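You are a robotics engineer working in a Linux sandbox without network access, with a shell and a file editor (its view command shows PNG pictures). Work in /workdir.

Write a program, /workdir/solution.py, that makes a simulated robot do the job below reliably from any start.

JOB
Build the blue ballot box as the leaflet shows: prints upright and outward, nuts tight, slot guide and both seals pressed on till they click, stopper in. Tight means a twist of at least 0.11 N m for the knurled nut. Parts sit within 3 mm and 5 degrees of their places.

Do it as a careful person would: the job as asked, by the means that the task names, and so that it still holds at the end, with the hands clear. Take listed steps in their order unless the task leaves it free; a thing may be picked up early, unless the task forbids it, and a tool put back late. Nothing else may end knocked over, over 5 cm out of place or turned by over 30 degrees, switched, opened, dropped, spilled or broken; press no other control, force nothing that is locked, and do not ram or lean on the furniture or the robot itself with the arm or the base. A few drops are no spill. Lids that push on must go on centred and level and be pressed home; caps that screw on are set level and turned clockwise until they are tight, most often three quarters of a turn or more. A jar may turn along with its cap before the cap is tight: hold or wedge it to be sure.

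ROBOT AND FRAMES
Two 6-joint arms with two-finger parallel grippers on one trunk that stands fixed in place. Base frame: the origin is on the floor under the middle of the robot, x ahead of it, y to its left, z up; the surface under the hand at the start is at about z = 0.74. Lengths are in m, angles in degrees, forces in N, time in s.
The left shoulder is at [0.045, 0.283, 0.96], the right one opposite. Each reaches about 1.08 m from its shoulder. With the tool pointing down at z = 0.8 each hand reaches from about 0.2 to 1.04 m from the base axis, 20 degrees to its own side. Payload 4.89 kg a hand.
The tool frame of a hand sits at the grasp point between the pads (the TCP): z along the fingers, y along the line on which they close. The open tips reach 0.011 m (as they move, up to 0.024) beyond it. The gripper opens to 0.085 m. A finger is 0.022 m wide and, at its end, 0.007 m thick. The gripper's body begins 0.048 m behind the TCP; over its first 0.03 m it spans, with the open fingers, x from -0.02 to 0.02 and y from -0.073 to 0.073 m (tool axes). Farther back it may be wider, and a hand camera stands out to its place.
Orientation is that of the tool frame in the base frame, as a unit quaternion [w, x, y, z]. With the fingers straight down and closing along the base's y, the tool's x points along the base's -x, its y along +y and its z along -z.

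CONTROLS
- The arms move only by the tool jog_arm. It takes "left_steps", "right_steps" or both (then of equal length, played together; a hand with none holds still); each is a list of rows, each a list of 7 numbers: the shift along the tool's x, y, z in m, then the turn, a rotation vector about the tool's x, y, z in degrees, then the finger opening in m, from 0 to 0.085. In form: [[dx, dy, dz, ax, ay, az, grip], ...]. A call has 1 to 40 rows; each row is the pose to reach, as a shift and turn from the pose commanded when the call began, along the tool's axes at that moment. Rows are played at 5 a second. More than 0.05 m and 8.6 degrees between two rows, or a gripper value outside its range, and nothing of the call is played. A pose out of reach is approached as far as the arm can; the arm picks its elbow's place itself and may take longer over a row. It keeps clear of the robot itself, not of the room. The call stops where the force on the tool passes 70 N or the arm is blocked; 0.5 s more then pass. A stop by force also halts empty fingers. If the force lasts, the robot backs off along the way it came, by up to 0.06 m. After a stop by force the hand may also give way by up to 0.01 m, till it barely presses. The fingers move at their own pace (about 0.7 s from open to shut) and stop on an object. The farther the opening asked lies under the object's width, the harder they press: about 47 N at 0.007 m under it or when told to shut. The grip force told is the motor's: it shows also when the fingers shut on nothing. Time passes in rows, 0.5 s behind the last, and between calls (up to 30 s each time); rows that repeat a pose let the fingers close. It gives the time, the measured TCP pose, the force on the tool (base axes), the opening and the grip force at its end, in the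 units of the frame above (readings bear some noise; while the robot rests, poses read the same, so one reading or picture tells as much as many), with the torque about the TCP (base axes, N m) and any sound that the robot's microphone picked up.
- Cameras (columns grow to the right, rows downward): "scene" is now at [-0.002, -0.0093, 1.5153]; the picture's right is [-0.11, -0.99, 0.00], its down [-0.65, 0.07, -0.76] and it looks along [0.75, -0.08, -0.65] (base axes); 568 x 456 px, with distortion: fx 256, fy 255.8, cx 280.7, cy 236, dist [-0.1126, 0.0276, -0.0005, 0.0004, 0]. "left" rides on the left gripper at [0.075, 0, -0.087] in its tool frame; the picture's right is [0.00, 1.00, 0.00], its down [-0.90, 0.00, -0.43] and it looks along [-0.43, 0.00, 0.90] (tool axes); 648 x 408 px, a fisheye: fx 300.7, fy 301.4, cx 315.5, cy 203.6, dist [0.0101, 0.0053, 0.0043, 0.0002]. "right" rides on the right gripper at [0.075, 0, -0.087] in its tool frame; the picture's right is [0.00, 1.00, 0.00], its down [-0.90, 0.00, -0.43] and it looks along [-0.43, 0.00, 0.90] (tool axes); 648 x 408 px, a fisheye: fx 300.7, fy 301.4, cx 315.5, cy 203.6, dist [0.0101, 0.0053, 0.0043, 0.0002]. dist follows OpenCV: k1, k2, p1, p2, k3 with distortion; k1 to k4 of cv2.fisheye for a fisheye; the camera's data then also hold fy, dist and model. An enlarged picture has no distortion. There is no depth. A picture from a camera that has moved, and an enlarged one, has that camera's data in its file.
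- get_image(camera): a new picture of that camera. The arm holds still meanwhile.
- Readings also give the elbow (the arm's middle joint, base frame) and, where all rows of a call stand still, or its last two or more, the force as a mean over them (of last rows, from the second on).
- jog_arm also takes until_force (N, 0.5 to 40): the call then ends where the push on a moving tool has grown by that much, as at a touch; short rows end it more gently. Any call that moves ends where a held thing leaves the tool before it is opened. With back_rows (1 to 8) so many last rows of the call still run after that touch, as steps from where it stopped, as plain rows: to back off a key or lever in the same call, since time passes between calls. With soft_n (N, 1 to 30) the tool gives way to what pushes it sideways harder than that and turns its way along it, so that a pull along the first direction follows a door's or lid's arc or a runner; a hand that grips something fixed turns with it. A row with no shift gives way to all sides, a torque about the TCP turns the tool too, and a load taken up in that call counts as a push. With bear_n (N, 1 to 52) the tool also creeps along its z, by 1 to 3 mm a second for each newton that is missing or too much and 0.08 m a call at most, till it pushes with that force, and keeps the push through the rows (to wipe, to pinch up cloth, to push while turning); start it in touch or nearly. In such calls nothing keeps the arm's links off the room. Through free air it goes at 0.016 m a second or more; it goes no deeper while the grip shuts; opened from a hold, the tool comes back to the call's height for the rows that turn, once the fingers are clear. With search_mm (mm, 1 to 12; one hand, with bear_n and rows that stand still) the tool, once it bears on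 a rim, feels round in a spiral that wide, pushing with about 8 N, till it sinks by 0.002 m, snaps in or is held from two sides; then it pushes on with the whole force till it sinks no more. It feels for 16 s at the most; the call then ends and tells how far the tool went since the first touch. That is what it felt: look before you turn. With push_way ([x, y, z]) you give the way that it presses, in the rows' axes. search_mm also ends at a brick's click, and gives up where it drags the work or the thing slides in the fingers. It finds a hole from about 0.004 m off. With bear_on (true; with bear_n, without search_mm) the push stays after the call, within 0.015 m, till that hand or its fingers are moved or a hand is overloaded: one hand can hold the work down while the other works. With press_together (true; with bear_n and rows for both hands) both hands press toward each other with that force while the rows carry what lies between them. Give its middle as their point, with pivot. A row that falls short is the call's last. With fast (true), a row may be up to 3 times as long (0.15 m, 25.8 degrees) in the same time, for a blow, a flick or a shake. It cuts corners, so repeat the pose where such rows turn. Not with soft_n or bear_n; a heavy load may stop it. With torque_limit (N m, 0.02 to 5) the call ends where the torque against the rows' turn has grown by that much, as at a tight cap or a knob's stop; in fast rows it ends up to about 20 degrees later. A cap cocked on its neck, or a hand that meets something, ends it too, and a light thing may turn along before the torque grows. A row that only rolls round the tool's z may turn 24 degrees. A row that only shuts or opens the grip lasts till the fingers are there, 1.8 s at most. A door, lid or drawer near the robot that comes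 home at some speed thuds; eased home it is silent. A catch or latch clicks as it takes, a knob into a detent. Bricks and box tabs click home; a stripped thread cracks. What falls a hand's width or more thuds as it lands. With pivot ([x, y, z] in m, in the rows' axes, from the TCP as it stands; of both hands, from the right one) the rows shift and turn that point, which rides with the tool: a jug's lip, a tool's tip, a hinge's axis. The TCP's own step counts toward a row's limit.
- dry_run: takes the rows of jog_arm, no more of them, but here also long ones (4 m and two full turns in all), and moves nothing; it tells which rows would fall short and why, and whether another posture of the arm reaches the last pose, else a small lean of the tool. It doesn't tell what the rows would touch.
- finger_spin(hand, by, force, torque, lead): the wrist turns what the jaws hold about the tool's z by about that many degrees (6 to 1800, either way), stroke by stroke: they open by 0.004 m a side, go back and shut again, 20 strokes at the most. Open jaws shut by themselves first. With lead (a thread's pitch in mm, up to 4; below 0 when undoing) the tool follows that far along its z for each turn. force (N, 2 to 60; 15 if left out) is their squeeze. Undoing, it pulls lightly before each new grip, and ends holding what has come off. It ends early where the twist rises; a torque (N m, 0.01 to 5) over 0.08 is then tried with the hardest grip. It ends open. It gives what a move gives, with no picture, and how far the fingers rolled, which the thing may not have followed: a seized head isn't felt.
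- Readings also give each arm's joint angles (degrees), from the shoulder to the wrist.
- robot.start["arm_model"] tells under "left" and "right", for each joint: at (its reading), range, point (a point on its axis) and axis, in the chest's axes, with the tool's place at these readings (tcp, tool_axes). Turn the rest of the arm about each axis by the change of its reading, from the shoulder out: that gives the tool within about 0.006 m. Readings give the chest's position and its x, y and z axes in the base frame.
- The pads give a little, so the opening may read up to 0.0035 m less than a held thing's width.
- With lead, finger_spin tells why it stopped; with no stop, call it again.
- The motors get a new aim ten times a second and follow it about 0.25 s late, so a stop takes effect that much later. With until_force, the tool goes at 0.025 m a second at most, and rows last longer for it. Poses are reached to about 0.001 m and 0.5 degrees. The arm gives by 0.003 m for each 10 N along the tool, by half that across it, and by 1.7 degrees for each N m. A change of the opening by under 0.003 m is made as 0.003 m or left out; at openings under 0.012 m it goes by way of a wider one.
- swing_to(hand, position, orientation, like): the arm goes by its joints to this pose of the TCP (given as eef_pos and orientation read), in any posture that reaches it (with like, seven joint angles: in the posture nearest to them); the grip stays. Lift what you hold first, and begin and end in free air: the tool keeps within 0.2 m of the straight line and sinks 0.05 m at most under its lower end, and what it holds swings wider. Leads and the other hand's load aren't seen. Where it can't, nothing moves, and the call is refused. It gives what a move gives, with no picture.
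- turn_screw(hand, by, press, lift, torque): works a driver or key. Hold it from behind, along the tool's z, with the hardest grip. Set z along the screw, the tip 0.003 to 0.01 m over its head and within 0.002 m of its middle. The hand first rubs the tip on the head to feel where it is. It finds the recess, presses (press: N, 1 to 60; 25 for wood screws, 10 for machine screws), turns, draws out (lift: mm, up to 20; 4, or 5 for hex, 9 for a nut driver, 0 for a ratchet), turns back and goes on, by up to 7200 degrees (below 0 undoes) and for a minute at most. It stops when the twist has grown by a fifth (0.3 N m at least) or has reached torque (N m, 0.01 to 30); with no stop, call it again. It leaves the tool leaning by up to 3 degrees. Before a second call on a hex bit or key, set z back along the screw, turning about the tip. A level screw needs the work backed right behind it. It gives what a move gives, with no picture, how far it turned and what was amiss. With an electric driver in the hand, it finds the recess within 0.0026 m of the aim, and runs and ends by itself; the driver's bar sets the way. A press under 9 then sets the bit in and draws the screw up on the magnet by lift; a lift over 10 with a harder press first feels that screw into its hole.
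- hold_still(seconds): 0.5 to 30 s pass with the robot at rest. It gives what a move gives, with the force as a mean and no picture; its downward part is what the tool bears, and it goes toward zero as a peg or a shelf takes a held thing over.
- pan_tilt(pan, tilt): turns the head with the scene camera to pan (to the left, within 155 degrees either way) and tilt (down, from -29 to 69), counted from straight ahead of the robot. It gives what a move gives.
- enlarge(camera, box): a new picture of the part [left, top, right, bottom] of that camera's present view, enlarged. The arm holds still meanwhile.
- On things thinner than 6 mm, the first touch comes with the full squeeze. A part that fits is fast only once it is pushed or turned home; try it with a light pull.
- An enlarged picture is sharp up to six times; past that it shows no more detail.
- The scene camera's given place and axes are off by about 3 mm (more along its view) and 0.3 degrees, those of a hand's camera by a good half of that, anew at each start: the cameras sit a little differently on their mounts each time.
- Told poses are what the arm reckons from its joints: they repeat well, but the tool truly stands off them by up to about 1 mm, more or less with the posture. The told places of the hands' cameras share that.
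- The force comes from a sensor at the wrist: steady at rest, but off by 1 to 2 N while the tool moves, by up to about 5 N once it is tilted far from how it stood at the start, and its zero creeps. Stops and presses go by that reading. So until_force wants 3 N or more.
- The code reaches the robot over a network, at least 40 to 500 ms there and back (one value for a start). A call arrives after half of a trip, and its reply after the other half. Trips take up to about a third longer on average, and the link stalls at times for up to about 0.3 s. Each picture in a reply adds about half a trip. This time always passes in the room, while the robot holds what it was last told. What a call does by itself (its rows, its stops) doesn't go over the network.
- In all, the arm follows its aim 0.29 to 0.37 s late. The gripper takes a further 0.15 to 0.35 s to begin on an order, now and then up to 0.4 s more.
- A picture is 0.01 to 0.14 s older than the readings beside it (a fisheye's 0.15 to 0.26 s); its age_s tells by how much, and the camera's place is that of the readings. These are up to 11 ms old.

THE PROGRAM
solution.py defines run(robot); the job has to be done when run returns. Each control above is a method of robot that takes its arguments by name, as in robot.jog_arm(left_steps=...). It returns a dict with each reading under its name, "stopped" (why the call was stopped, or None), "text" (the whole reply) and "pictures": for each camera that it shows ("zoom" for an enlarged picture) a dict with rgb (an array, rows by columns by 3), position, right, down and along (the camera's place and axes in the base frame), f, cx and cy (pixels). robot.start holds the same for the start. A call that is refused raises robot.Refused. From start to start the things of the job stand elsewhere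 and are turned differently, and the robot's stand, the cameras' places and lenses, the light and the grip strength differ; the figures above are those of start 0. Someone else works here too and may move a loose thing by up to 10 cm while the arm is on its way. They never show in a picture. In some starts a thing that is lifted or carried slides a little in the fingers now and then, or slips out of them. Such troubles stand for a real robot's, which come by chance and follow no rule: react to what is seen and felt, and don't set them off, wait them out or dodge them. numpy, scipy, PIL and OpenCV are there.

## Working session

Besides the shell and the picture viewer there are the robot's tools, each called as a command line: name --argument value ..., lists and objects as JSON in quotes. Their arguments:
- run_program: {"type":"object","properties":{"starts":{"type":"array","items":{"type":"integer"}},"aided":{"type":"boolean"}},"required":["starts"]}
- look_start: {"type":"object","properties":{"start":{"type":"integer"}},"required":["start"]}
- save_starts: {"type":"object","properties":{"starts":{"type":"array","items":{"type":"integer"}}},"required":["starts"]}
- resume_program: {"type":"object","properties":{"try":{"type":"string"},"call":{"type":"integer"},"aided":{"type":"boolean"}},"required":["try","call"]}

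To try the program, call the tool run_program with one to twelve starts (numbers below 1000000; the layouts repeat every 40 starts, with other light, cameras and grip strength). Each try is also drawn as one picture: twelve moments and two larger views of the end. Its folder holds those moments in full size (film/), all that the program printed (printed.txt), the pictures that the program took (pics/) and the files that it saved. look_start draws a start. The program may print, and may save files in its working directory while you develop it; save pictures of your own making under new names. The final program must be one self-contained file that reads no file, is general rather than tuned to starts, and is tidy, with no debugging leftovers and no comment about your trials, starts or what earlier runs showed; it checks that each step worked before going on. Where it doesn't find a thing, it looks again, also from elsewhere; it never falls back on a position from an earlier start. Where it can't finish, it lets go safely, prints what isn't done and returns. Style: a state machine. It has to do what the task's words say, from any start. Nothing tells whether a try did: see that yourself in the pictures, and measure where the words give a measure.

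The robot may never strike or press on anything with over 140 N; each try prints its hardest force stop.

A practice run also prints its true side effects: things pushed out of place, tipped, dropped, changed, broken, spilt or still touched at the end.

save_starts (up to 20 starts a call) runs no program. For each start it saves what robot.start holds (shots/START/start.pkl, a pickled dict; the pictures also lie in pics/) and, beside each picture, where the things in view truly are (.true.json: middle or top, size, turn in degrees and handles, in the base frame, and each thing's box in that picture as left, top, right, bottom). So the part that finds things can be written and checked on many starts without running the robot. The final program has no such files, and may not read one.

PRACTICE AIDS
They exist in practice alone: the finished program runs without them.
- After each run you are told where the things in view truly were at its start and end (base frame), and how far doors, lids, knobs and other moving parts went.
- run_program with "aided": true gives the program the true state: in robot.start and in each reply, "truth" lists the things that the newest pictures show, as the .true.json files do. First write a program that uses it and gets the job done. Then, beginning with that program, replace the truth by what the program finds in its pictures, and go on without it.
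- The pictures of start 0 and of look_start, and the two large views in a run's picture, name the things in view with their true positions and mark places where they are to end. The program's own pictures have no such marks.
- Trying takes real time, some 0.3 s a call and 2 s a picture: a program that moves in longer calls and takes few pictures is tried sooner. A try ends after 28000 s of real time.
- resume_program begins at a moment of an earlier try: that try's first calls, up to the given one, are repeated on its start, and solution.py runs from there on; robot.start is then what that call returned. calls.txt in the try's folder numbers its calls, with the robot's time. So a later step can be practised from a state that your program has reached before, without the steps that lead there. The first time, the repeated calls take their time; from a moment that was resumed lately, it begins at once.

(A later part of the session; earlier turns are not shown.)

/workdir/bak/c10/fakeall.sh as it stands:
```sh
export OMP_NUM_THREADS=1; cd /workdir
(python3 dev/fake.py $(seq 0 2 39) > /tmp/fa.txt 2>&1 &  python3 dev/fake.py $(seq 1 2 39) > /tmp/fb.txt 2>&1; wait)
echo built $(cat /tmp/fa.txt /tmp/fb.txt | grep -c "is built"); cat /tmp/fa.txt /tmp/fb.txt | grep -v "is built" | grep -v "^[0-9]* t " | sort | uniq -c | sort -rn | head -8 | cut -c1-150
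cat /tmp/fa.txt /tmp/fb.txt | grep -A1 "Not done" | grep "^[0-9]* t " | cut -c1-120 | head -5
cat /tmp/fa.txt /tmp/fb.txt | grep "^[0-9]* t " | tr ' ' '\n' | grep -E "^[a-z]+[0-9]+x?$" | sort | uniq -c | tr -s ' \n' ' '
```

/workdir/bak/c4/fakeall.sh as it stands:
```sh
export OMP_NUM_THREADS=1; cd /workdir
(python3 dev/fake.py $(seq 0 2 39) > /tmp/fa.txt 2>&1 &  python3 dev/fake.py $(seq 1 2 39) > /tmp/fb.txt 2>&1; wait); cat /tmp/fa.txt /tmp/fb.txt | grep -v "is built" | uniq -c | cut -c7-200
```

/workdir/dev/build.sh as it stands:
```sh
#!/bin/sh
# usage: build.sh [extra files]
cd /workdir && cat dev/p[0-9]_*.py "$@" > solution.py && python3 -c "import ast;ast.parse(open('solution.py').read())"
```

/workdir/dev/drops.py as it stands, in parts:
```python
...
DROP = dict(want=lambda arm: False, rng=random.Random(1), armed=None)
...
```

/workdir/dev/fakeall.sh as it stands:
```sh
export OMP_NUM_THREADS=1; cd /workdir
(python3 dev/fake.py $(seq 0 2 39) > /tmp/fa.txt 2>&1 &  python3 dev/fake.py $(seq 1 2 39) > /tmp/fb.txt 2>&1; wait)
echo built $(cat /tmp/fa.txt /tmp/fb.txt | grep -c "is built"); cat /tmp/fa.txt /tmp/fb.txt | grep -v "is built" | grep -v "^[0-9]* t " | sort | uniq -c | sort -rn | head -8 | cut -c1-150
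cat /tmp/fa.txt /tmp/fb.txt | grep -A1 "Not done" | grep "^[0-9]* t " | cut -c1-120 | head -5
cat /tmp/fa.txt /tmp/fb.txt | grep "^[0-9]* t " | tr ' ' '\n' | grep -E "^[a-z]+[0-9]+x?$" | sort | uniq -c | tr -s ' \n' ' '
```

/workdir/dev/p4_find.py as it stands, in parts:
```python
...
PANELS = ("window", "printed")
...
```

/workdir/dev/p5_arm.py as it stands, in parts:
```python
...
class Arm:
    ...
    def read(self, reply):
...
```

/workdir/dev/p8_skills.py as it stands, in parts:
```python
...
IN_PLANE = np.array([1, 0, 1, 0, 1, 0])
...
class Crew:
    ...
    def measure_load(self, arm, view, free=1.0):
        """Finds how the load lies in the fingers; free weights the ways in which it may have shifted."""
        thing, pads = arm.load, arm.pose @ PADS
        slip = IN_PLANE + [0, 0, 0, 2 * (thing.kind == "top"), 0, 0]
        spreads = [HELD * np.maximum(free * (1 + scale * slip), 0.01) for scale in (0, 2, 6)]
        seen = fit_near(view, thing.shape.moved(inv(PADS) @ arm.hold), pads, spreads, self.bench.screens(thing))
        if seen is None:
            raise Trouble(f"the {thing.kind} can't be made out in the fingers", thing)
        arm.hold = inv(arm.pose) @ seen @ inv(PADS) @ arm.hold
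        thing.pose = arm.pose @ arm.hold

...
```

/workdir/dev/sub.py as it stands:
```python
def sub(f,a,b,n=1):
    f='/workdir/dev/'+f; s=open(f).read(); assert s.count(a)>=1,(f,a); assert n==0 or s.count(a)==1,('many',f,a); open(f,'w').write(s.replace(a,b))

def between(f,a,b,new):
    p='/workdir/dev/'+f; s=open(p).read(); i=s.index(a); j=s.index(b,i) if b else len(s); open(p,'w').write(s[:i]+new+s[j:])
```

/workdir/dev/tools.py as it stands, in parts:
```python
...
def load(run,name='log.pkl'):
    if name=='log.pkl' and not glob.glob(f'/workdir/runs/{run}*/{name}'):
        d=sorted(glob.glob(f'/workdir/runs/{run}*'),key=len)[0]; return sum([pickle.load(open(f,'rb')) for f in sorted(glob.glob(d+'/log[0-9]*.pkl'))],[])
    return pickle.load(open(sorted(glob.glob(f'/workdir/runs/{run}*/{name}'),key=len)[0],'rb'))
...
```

```bash
cd /workdir && export OMP_NUM_THREADS=1 && python3 - <<'EOF'
exec(open('/workdir/dev/sub.py').read())
sub('p8_skills.py','''        slip = IN_PLANE + [0, 0, 0, 2 * (thing.kind == "top"), 0, 0]
''','''        rocks = thing.kind in PANELS and arm is self.left
        slip = IN_PLANE + [0, 0, 0, 2 if thing.kind == "top" else rocks, 0, rocks]
''')
EOF
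cat dev/drops.py dev/want2.py dev/want1.py; cat dev/p7_plan.py
```

```text
# ---- development only: lets chosen parts fall on their way
import random
DROP = dict(want=lambda arm: False, rng=random.Random(1), armed=None)
_pick, _travel = Builder.pick, Arm.travel
def _armed_pick(s, arm, things, ways):
    way = _pick(s, arm, things, ways)
    DROP['armed'] = arm if way and DROP['want'](arm) else None
    return way
def _dropping_travel(s, stops):
    if DROP['armed'] is not s or not s.load: return _travel(s, stops)
    DROP['armed'] = None
    path, last = [], s.aim
    for stop in stops:
        if apart(last, stop) > MM or angle_between(last, stop) > 0.5: path += [s.within_reach(T) for T in s.line(last, stop)] + [stop]
        last = stop
    path = path + [last] * 2
    k = min(len(path) - 2, 17, DROP['rng'].choice([2, 3, 3, 4, 5, 7, 9, 11, 14]))
    rows = [[*map(float, T[:3, 3]), *map(float, rotvec_of(T)), float(s.grip if i < k else min(WIDE, s.gap + 0.012))] for i, T in enumerate(inv(s.aim) @ T for T in path[:k + 2])]
    s.read(s.robot.jog_arm(**{s.name + '_steps': rows})); s.aim = s.pose
    note('DROPPED', s.load.kind, 'row', k, 'of', len(path), show(s.load.pose))
    if s.load.kind in PANELS or s.load.kind == 'top': s.play([s.aim] * 3)
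    s.fingers(0.0); s.check_load()
Builder.pick, Arm.travel = _armed_pick, _dropping_travel

_run, _pass = run, Builder.pass_panel
def run(robot):
    seed = int(abs(robot.start['right_eef_pos'][1]) * 1e4); DROP['rng'] = rng = random.Random(seed + 11)
    which, hand, count = rng.choice([0, 1, 2, 2, 3, 3]), rng.choice(['left', 'right', 'right']), collections.Counter()
    def want(arm):
        if arm.load.kind not in PANELS: return False
        count[arm.name] += 1
        return arm.name == hand and count[arm.name] - 1 == which
    def passing(s, kind):
        _pass(s, kind)
        if want(s.right): DROP['armed'] = s.right
    DROP['want'], Builder.pass_panel = want, passing
    _run(robot)
STOP_AT = 'TOP'

_run = run
def run(robot):
    seed = int(abs(robot.start['right_eef_pos'][1]) * 1e4); DROP['rng'] = rng = random.Random(seed + 7)
    plan = {'post': rng.choice([0, 1, 2, 3, 9, 9]), 'nut': rng.choice([0, 1, 2, 3]), 'seal': rng.choice([0, 1, 1]), 'guide': rng.choice([0, 9]), 'stopper': rng.choice([0, 9])}
    count = collections.Counter()
    def want(arm):
        kind = arm.load.kind; count[kind] += 1
        return plan.get(kind, 99) == count[kind] - 1
    DROP['want'] = want
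    _run(robot)


# ---------------------------------------------------------------- planning

def way_strain(arm, way, tool, width, obstacles):
    """How awkward it is to carry a part along that way and let go at its end; tool is the hand's pose on it."""
    poses = [pose @ tool for pose in way]
    return arm.strain(poses[:-1] + approach(poses[-1]), width + 8 * MM, obstacles) if way else 0.0


def best_grip(arm, thing, grips, ways, here, there):
    """The easiest grip that takes the thing from among the boxes here along one of the ways among those there."""
    best, choice, easiest_way = np.inf, None, 0.0
    for grip in sorted(grips, key=lambda grip: grip.cost):
        if grip.cost + easiest_way >= best:
            break
        T = thing.pose @ grip.pose
        taking = grip.cost + arm.strain(lifting(thing.kind, T), grip.width + grip.spare, here)
        if taking + easiest_way < best:
            costs = [way_strain(arm, way, grip.pose, grip.width, there) for way in ways]
            if taking + min(costs) < best:
                best, choice, easiest_way = taking + min(costs), (grip, ways[np.argmin(costs)]), 0.8 * min(costs)
    return choice


def can_take(arm, thing, obstacles, grips=None):
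    return any(arm.strain(lifting(thing.kind, thing.pose @ grip.pose), grip.width + grip.spare, obstacles) < np.inf
               for grip in grips or GRIPS[thing.kind])


def sliding(start, goal, step=0.01):
    """Poses along the table from start to goal."""
    shift, turn = (goal - start)[:3, 3], wrap(yaw_of(goal) - yaw_of(start))
    count = int(max(norm(shift) / step, abs(turn) * 0.002 / step)) + 1
    return [at(*shift * s) @ start @ rz(turn * s) for s in np.arange(1, count + 1) / count]


def swept(shape, start, goal):
    return np.vstack([shape.boxes(T) for T in sliding(start, goal, 0.015)])


def slides(pose, distance, turn, step):
    """Poses round this one within that distance and turn, each with its cost, the nearest first."""
    line = step * np.arange(-int(distance / step), int(distance / step) + 1)
    moves = [(np.hypot(x, y) + 0.002 * abs(a), x, y, a) for x in line for y in line for a in range(-turn, turn + 1, 5)
             if np.hypot(x, y) <= distance]
    return ((cost, at(x, y) @ pose @ rz(a)) for cost, x, y, a in sorted(moves))


def can_slide(bench, thing, goal, fixtures, berth=8 * MM):
    """Whether the thing stays on the table and keeps off the fixtures on its way to the goal."""
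    margin = min(berth, clearance(thing.boxes(), fixtures) - MM)
    return (apply(goal, thing.shape.corners)[:, 0].min() > bench.edge + 0.01
            and clearance(swept(thing.shape, thing.pose, goal), fixtures) > margin)


def sliding_grip(bench, arm, thing, goal, cleared=()):
    """The grip by which to slide a thing to the goal, on its leading side if the hand can; None if there is none.

    Once the posts stand, the box is drawn by the post that leads straight ahead, so that this isn't twisted.
    """
    move = apply(inv(thing.pose), goal[:3, 3])[:2]
    grips = [grip._replace(cost=grip.cost + 1 - unit(grip.pose[:2, 3]) @ unit(move)) for grip in GRIPS[thing.kind]]
    if len(bench.with_posts(thing)) > len(CORNERS):
        ahead = [corner for corner in CORNERS if norm(move - norm(move) * unit(np.array(corner))) < 8 * MM]
        grips = [grip for corner in ahead for grip in corner_grips(*corner)]
    here, there = bench.boxes(*cleared), bench.boxes(*cleared, *bench.with_riders(thing))
    choice = best_grip(arm, thing, grips, [sliding(thing.pose, goal, 0.015)], here, there)
    return choice and choice[0]


def can_build(arm, seats, pose, margin):
    """Whether the arm, pointing down, can work at every rod and side of a base that stands there."""
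    if any(arm.slack(pose @ site(x, y, 200) @ DOWN) < margin for x, y in CORNERS):
        return False
    for seat in seats:
        if seat.kind in PANELS:
            tools = [seat.way(T)[0] @ taking_over(seat.kind).pose for T in all_round(seat.symmetry, pose @ seat.pose)]
            if not any(arm.slack(T) > margin and abs(arm.twist(T)) < 172 - 600 * margin for T in tools):
                return False
    return True


def small_parts(bench):
    return [thing for kind in ("nut", "seal", "guide", "stopper") for thing in bench.loose(kind)]


def base_place(bench, arm, seats):
    """Where to build: where the base stands, or else the place in reach that is easiest to slide it to."""
    base = bench.one("base")
    hemmed_in = [thing for thing in small_parts(bench) if not can_take(arm, thing, bench.boxes(thing))]
    lasting = bench.boxes(base, bench.one("top"), *bench.all("post"), *small_parts(bench))

    def leaves_room(pose):
        return all(can_take(arm, thing, np.vstack([lasting, FINISHED.boxes(pose)])) for thing in hemmed_in
                   if clearance(BASE.boxes(pose), thing.boxes()) < 0.05)

    if can_build(arm, seats, base.pose, 8 * MM) and leaves_room(base.pose):
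        return base.pose
    small = [thing for thing in small_parts(bench) if thing not in hemmed_in]
    fixtures = bench.boxes(base, *small)
    for slack, berth in ((14 * MM, 8 * MM), (10 * MM, 2 * MM)):
        best, choice = np.inf, None
        for cost, pose in slides(base.pose, 0.24, 45, 0.012):
            if cost >= best:
                break
            if can_build(arm, seats, pose, slack) and can_slide(bench, base, pose, fixtures, berth) and leaves_room(pose):
                path = swept(BASE, base.pose, pose)
                cost += 0.03 * sum(clearance(path, thing.boxes()) < 8 * MM for thing in small)
                if cost < best and sliding_grip(bench, arm, base, pose, small):
                    best, choice = cost, pose
        if choice is not None:
            return choice
    raise Trouble("there is no room for the base within reach")


def place_apart(bench, arm, thing):
    """Where to slide the box so that the hands have more room at a part beside it; None if that is no help."""
    base = bench.one("base")
    fixtures = bench.boxes(*bench.with_riders(base))

    def room(pose):
        return clearance(FINISHED.boxes(pose), thing.boxes())

    if -0.01 < room(base.pose) < 0.045:
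        for wanted in (0.048, room(base.pose) + 0.015):
            for distance, pose in slides(base.pose, 0.15, 0, 0.008):
                if (distance > 0.025 and room(pose) > wanted and can_build(arm, box_seats(), pose, 8 * MM)
                        and can_slide(bench, base, pose, fixtures, 4 * MM) and sliding_grip(bench, arm, base, pose)):
                    return pose
    return None


def rack_place(bench, arm):
    """Where the rack has to stand for its panels to be in reach, with as small a move as will do."""
    rack = bench.one("rack")
    family = bench.with_riders(rack)
    fixtures = bench.boxes(*family, *small_parts(bench))

    def in_reach(pose, panel, margin):
        ways = (lifting(panel.kind, pose @ inv(rack.pose) @ panel.pose @ grip.pose) for grip in GRIPS[panel.kind])
        return any(min(map(arm.slack, way)) > margin and arm.strain(way, SPARE, fixtures) < np.inf for way in ways)

    if all(in_reach(rack.pose, panel, 7 * MM) for panel in family[1:]):
        return rack.pose
    for margin in (16 * MM, 9 * MM):
        for _, pose in slides(rack.pose @ rack.origin, 0.038, 20, 0.007):
            if all(in_reach(pose, panel, margin) for panel in family[:0:-1]) and can_slide(bench, rack, pose, fixtures):
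                return pose
    raise Trouble("the panels are out of reach")


def in_the_way(bench, arm, goal):
    """A small part that lies where the base has to go, or that the finished box would shut in."""
    base = bench.one("base")
    path, box = swept(BASE, base.pose, goal), FINISHED.boxes(goal)
    for thing in small_parts(bench):
        blocks = goal is not base.pose and clearance(path, thing.boxes()) < 8 * MM
        shut_in = not can_take(arm, thing, np.vstack([bench.boxes(thing, base), box]))
        if (blocks or shut_in) and can_take(arm, thing, bench.boxes(thing)):
            return thing
    return None


def free_spots(bench, arm, thing, avoid):
    """Free spots from which the arm can take the thing however it is turned: the nearest, and some farther off."""
    half = max(thing.shape.high - thing.shape.low) / 2
    footprint = Shape([block(0.8 * half / MM, 0.8 * half / MM, (0, 20))])
    others, turns = np.vstack([bench.boxes(thing), avoid]), () if thing.kind in PANELS else (0, 45, 90, 135)

    def is_free(T):
        return (arm.slack(at(z=0.1) @ T @ DOWN) > 0.03 and clearance(footprint.boxes(T), others) > 0.025
                and all(can_take(arm, Thing(thing.kind, T @ rz(turn)), others) for turn in turns))

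    grid = [at(bench.edge + x, y, TABLE) for x in np.arange(0.05 + half / 2, 0.4, 0.04) for y in np.arange(-0.72, 0.3, 0.04)]
    spots = list(itertools.islice(filter(is_free, sorted(grid, key=lambda T: apart(T, thing.pose))), 44))
    return spots[:8] + spots[11::4]


def easiest(arm, ways, obstacles):
    """The way along which the hand carries its load most easily; None if it can take none."""
    costs = [way_strain(arm, way, inv(arm.hold), arm.load.width, obstacles) for way in ways]
    return ways[np.argmin(costs)] if min(costs, default=np.inf) < np.inf else None


def placings(thing, spots, attitude):
    """The ways to set the thing down on these spots in that attitude."""
    poses = [T @ resting(thing.shape, attitude) for spot in spots for T in all_round(45, spot @ rz(yaw_of(thing.pose)))]
    return [[at(z=0.025) @ T, at(z=4 * MM * (lean_of(T) > 1)) @ T] for T in poses]


def stopovers(arm, thing, spots, attitude, obstacles):
    """The ways to set the thing down in that attitude so that it can be taken again and set upright."""
    def ends_well(grip):
        return any(can_take(arm, Thing(thing.kind, T), NOTHING, [grip]) for T in all_round(90, spots[0]))

    grips = sorted(turning_grips(Thing(thing.kind, attitude), ry(0), 0), key=lambda grip: grip.cost)
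    onward = list(itertools.islice(filter(ends_well, grips), 8))
    return [way for way in placings(thing, spots, attitude) if can_take(arm, Thing(thing.kind, way[-1]), obstacles, onward)]


def righting(arm, thing, spots, obstacles):
    """The grip and the way by which the thing gets upright onto a free spot, or to where it can be set upright from."""
    spins, (x, y, z) = [0], thing.pose[2, :3]
    if thing.kind in ROUND:
        spins = range(0, 180, 15) if abs(z) > 0.8 else [np.degrees(np.arctan2(y, x))]
    grips = GRIPS[thing.kind] + [grip for spin in spins for grip in turning_grips(thing, ry(0), spin)]
    choice = best_grip(arm, thing, grips, placings(thing, spots, ry(0)), obstacles, obstacles)
    for attitude in HALFWAY.get(thing.kind, [ry(90), ry(-90)]):
        if not choice and lean_of(thing.pose) > 20:
            ways = stopovers(arm, thing, spots, attitude, obstacles)
            for spin in spins if ways else ():
                spun = [[T @ rz(-spin) for T in way] for way in ways]
                choice = choice or best_grip(arm, thing, turning_grips(thing, attitude, spin), spun, obstacles, obstacles)
    return choice


def removal(arm, thing, spots, obstacles):
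    """The grip and the way by which a thing that can't be turned where it lies at least gets onto a free spot."""
    ways = stopovers(arm, thing, spots, thing.pose, obstacles) or placings(thing, spots, thing.pose)
    return best_grip(arm, thing, rough_grips(thing), ways, obstacles, obstacles)


def towing_way(bench, arm, panel, obstacles, fixtures):
    """The poses along which to drag a fallen panel past the fixtures, till it juts out where the arm can take it."""
    shadow = Shape([block(panel.shape.high[0] / MM, PANEL_HIGH / 2, 200)])
    start = levelled(at(*apply(panel.pose, panel.shape.middle)) @ rz(yaw_of(panel.pose)), TABLE)
    lying = resting(panel.shape, rx(90))

    def pose_of(cell):
        return at(0.012 * cell[0], 0.012 * cell[1]) @ start @ rz(10 * cell[2])

    def room(cell):
        pose = pose_of(cell)
        return min(clearance(shadow.boxes(pose), fixtures), pose[0, 3] - bench.edge - 0.025, 0.4 - abs(pose[1, 3]))

    moves = [sign * way for way in np.eye(3, dtype=int) for sign in (-1, 1)]
    before, queue = {(0, 0, 0): None}, collections.deque([((0, 0, 0), room((0, 0, 0)))])
    while queue:
        cell, here = queue.popleft()
        there = Thing(panel.kind, pose_of(cell) @ lying)
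        juts = bench.edge - apply(there.pose, panel.shape.corners)[:, 0].min()
        if cell != (0, 0, 0) and juts > 0.028 and can_take(arm, there, obstacles, edge_grips(there)):
            way = []
            while cell:
                way, cell = [pose_of(cell)] + way, before[cell]
            return way
        for following in (tuple(cell + move) for move in moves):
            if following not in before and abs(following[2]) < 10 and (free := room(following)) > min(4 * MM, here):
                before[following] = cell
                queue.append((following, free))
    return None


def handover_pose(left, right, edge, obstacles):
    """Where the left hand holds out its panel, slanted and turned as little as the two hands allow."""
    middle, grip = at(*left.load.shape.middle), taking_over(left.load.kind)

    def cost(pose):
        giving, taking = pose @ inv(left.hold), pose @ grip.pose
        steepness = max(0, lean_of(giving @ DOWN) - 55) / 10 + lean_of(pose) / 30 + abs(wrap(yaw_of(pose) + 90)) / 40
        return (steepness + left.strain([giving], left.gap, obstacles)
                + right.strain(approach(taking)[:3], 0.02, np.vstack([obstacles, hand_shape(left.gap).boxes(giving)])) / 4)

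    return min((at(edge + 0.12, 0.05, 0.92) @ middle @ rz(turn - 90) @ ry(slant) @ inv(middle)
                for turn in (0, -20, 20) for slant in range(0, 71, 10)), key=cost)
```

```bash
cd /workdir && grep -H "has left the fingers" runs/0{2[0-48-9],3[0134-6],42}_*/trace.txt | cut -c1-200
```

```text
runs/023_start40/trace.txt: 101  244.7 TROUBLE the post has left the fingers | check_load < arrive < travel < go < align < fit < fit_next < step
runs/023_start44/trace.txt: 511 1216.9 TROUBLE the stopper has left the fingers | check_load < arrive < travel < go < align < fit < fit_next < step
runs/023_start48/trace.txt: 152  341.8 TROUBLE the printed has left the fingers | check_load < arrive < shift < pick < pass_panel < fit < fit_next < step
runs/023_start55/trace.txt:  86  212.3 TROUBLE the post has left the fingers | check_load < arrive < shift < pick < fit < fit_next < step
runs/023_start66/trace.txt: 191  482.5 TROUBLE the window has left the fingers | check_load < arrive < shift < pick < pass_panel < fit < fit_next < step
runs/023_start69/trace.txt: 106  263.7 TROUBLE the post has left the fingers | check_load < sink < insert < fit < fit_next < step
runs/024_start81/trace.txt: 204  521.4 TROUBLE the printed has left the fingers | check_load < arrive < shift < pick < pass_panel < fetch < fit < fit_next < step
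runs/024_start83/trace.txt: 113  281.9 TROUBLE the window has left the fingers | check_load < arrive < shift < pick < pass_panel < fetch < fit < fit_next < step
runs/024_start92/trace.txt:  62  162.5 TROUBLE the post has left the fingers | check_load < arrive < travel < go < align < fit < fit_next < step
runs/024_start93/trace.txt: 458 1248.4 TROUBLE the seal has left the fingers | check_load < arrive < travel < go < align < fit < fit_next < step
runs/024_start96/trace.txt: 223  542.4 TROUBLE the top has left the fingers | check_load < arrive < travel < go < align < fit < fit_next < step
runs/024_start96/trace.txt: 236  574.4 TROUBLE the top has left the fingers | check_load < arrive < shift < pick < fetch < fit < fit_next < step
runs/024_start98/trace.txt: 163  394.0 TROUBLE the window has left the fingers | check_load < arrive < travel < go < pass_panel < fetch < fit < fit_next < step
runs/030_start143/trace.txt: 228  597.1 TROUBLE the window has left the fingers | check_load < arrive < shift < draw_back < recover < step
runs/034_start2018/trace.txt: 177  436.2 TROUBLE the printed has left the fingers | check_load < arrive < travel < go < present < pass_panel < fetch < fit < fit_next < step
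runs/034_start2018/trace.txt: 379 1012.9 TROUBLE the nut has left the fingers | check_load < arrive < travel < go < align < fit < fit_next < step
runs/034_start2030/trace.txt: 275  603.5 TROUBLE the nut has left the fingers | check_load < arrive < travel < go < align < fit < fit_next < step
runs/034_start2033/trace.txt:  38  107.2 TROUBLE the post has left the fingers | check_load < arrive < shift < lift < pick < fetch < fit < fit_next < step
runs/034_start2035/trace.txt:  98  255.3 TROUBLE the post has left the fingers | check_load < arrive < shift < lift < pick < fetch < fit < fit_next < step
runs/034_start2035/trace.txt: 524 1439.8 TROUBLE the guide has left the fingers | check_load < arrive < travel < go < align < fit < fit_next < step
runs/035_start3004/trace.txt: 118  277.4 TROUBLE the window has left the fingers | check_load < arrive < travel < go < present < pass_panel < fetch < fit < fit_next < step
runs/035_start3005/trace.txt:  94  232.2 TROUBLE the window has left the fingers | check_load < arrive < shift < lift < pick < take_up < pass_panel < fetch < fit < fit_next < step
runs/035_start3009/trace.txt: 142  352.2 TROUBLE the window has left the fingers | check_load < arrive < shift < lift < pick < take_up < pass_panel < fetch < fit < fit_next < step
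runs/035_start3010/trace.txt: 409 1106.9 TROUBLE the nut has left the fingers | check_load < arrive < travel < go < align < fit < fit_next < step
runs/035_start3010/trace.txt: 542 1489.8 TROUBLE the stopper has left the fingers | check_load < arrive < travel < go < align < fit < fit_next < step
runs/035_start3011/trace.txt: 334  812.0 TROUBLE the nut has left the fingers | check_load < arrive < travel < go < align < fit < fit_next < step
runs/036_start3013/trace.txt: 426 1155.2 TROUBLE the seal has left the fingers | check_load < arrive < travel < go < align < fit < fit_next < step
runs/036_start3022/trace.txt: 296  754.2 TROUBLE the nut has left the fingers | check_load < arrive < travel < go < align < fit < fit_next < step
runs/036_start3036/trace.txt: 241  593.0 TROUBLE the top has left the fingers | check_load < arrive < travel < go < align < fit < fit_next < step
runs/036_start3036/trace.txt: 276  703.0 TROUBLE the nut has left the fingers | check_load < arrive < travel < go < align < fit < fit_next < step
runs/036_start3036/trace.txt: 567 1514.6 TROUBLE the stopper has left the fingers | check_load < arrive < shift < lift < put_aside < fetch < fit < fit_next < step
runs/036_start3036/trace.txt: 601 1611.8 TROUBLE the stopper has left the fingers | check_load < arrive < travel < go < align < fit < fit_next < step
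runs/036_start3036/trace.txt: 638 1752.1 TROUBLE the stopper has left the fingers | check_load < arrive < travel < go < align < fit < fit_next < step
runs/042_start4024/trace.txt: 509 1298.1 TROUBLE the seal has left the fingers | check_load < arrive < travel < go < align < fit < fit_next < step
runs/042_start4027/trace.txt: 167  398.9 TROUBLE the window has left the fingers | check_load < arrive < travel < go < present < pass_panel < fetch < fit < fit_next < step
runs/042_start4029/trace.txt: 530 1275.0 TROUBLE the stopper has left the fingers | check_load < arrive < shift < lift < pick < fetch < fit < fit_next < step
runs/042_start4030/trace.txt: 230  589.4 TROUBLE the printed has left the fingers | check_load < arrive < shift < lift < pick < take_up < pass_panel < fetch < fit < fit_next < step
```

```bash
cd /workdir && export OMP_NUM_THREADS=1 && cat > dev/want3.py <<'EOF'

_run = run
def run(robot):
    seed = int(abs(robot.start['right_eef_pos'][1]) * 1e4); DROP['rng'] = rng = random.Random(seed + 23)
    which, count = rng.choice([0, 1, 1, 2, 2, 3]), collections.Counter()
    def want(arm):
        if arm.load.kind not in PANELS: return False
        count[arm.name] += 1
        return arm.name == 'left' and count[arm.name] - 1 == which
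    DROP['want'] = want
    _run(robot)
STOP_AT = 'TOP'
EOF
sed -i "s/k = min(len(path) - 2, 17, DROP\['rng'\].choice(\[2, 3, 3, 4, 5, 7, 9, 11, 14\]))/k = DROP['rng'].randint(1, min(len(path) - 2, 30))/" dev/drops.py && grep -n "randint" dev/drops.py && timeout 560 sh dev/fakeall.sh | tail -8
```

```text
18:    k = DROP['rng'].randint(1, min(len(path) - 2, 30))
built 40
 1 guide30 2 nut15 19 nut20 12 nut30 8 post20 2 post30 1 printed50 8 rack15 6 seal20 3 seal30 1 stopper30 1 stopper45 4 top12 1 top20 1 top24 
```

```bash
cd /workdir && dev/build.sh dev/debug.py dev/drops.py dev/want3.py && echo ok
```

```text
ok
```

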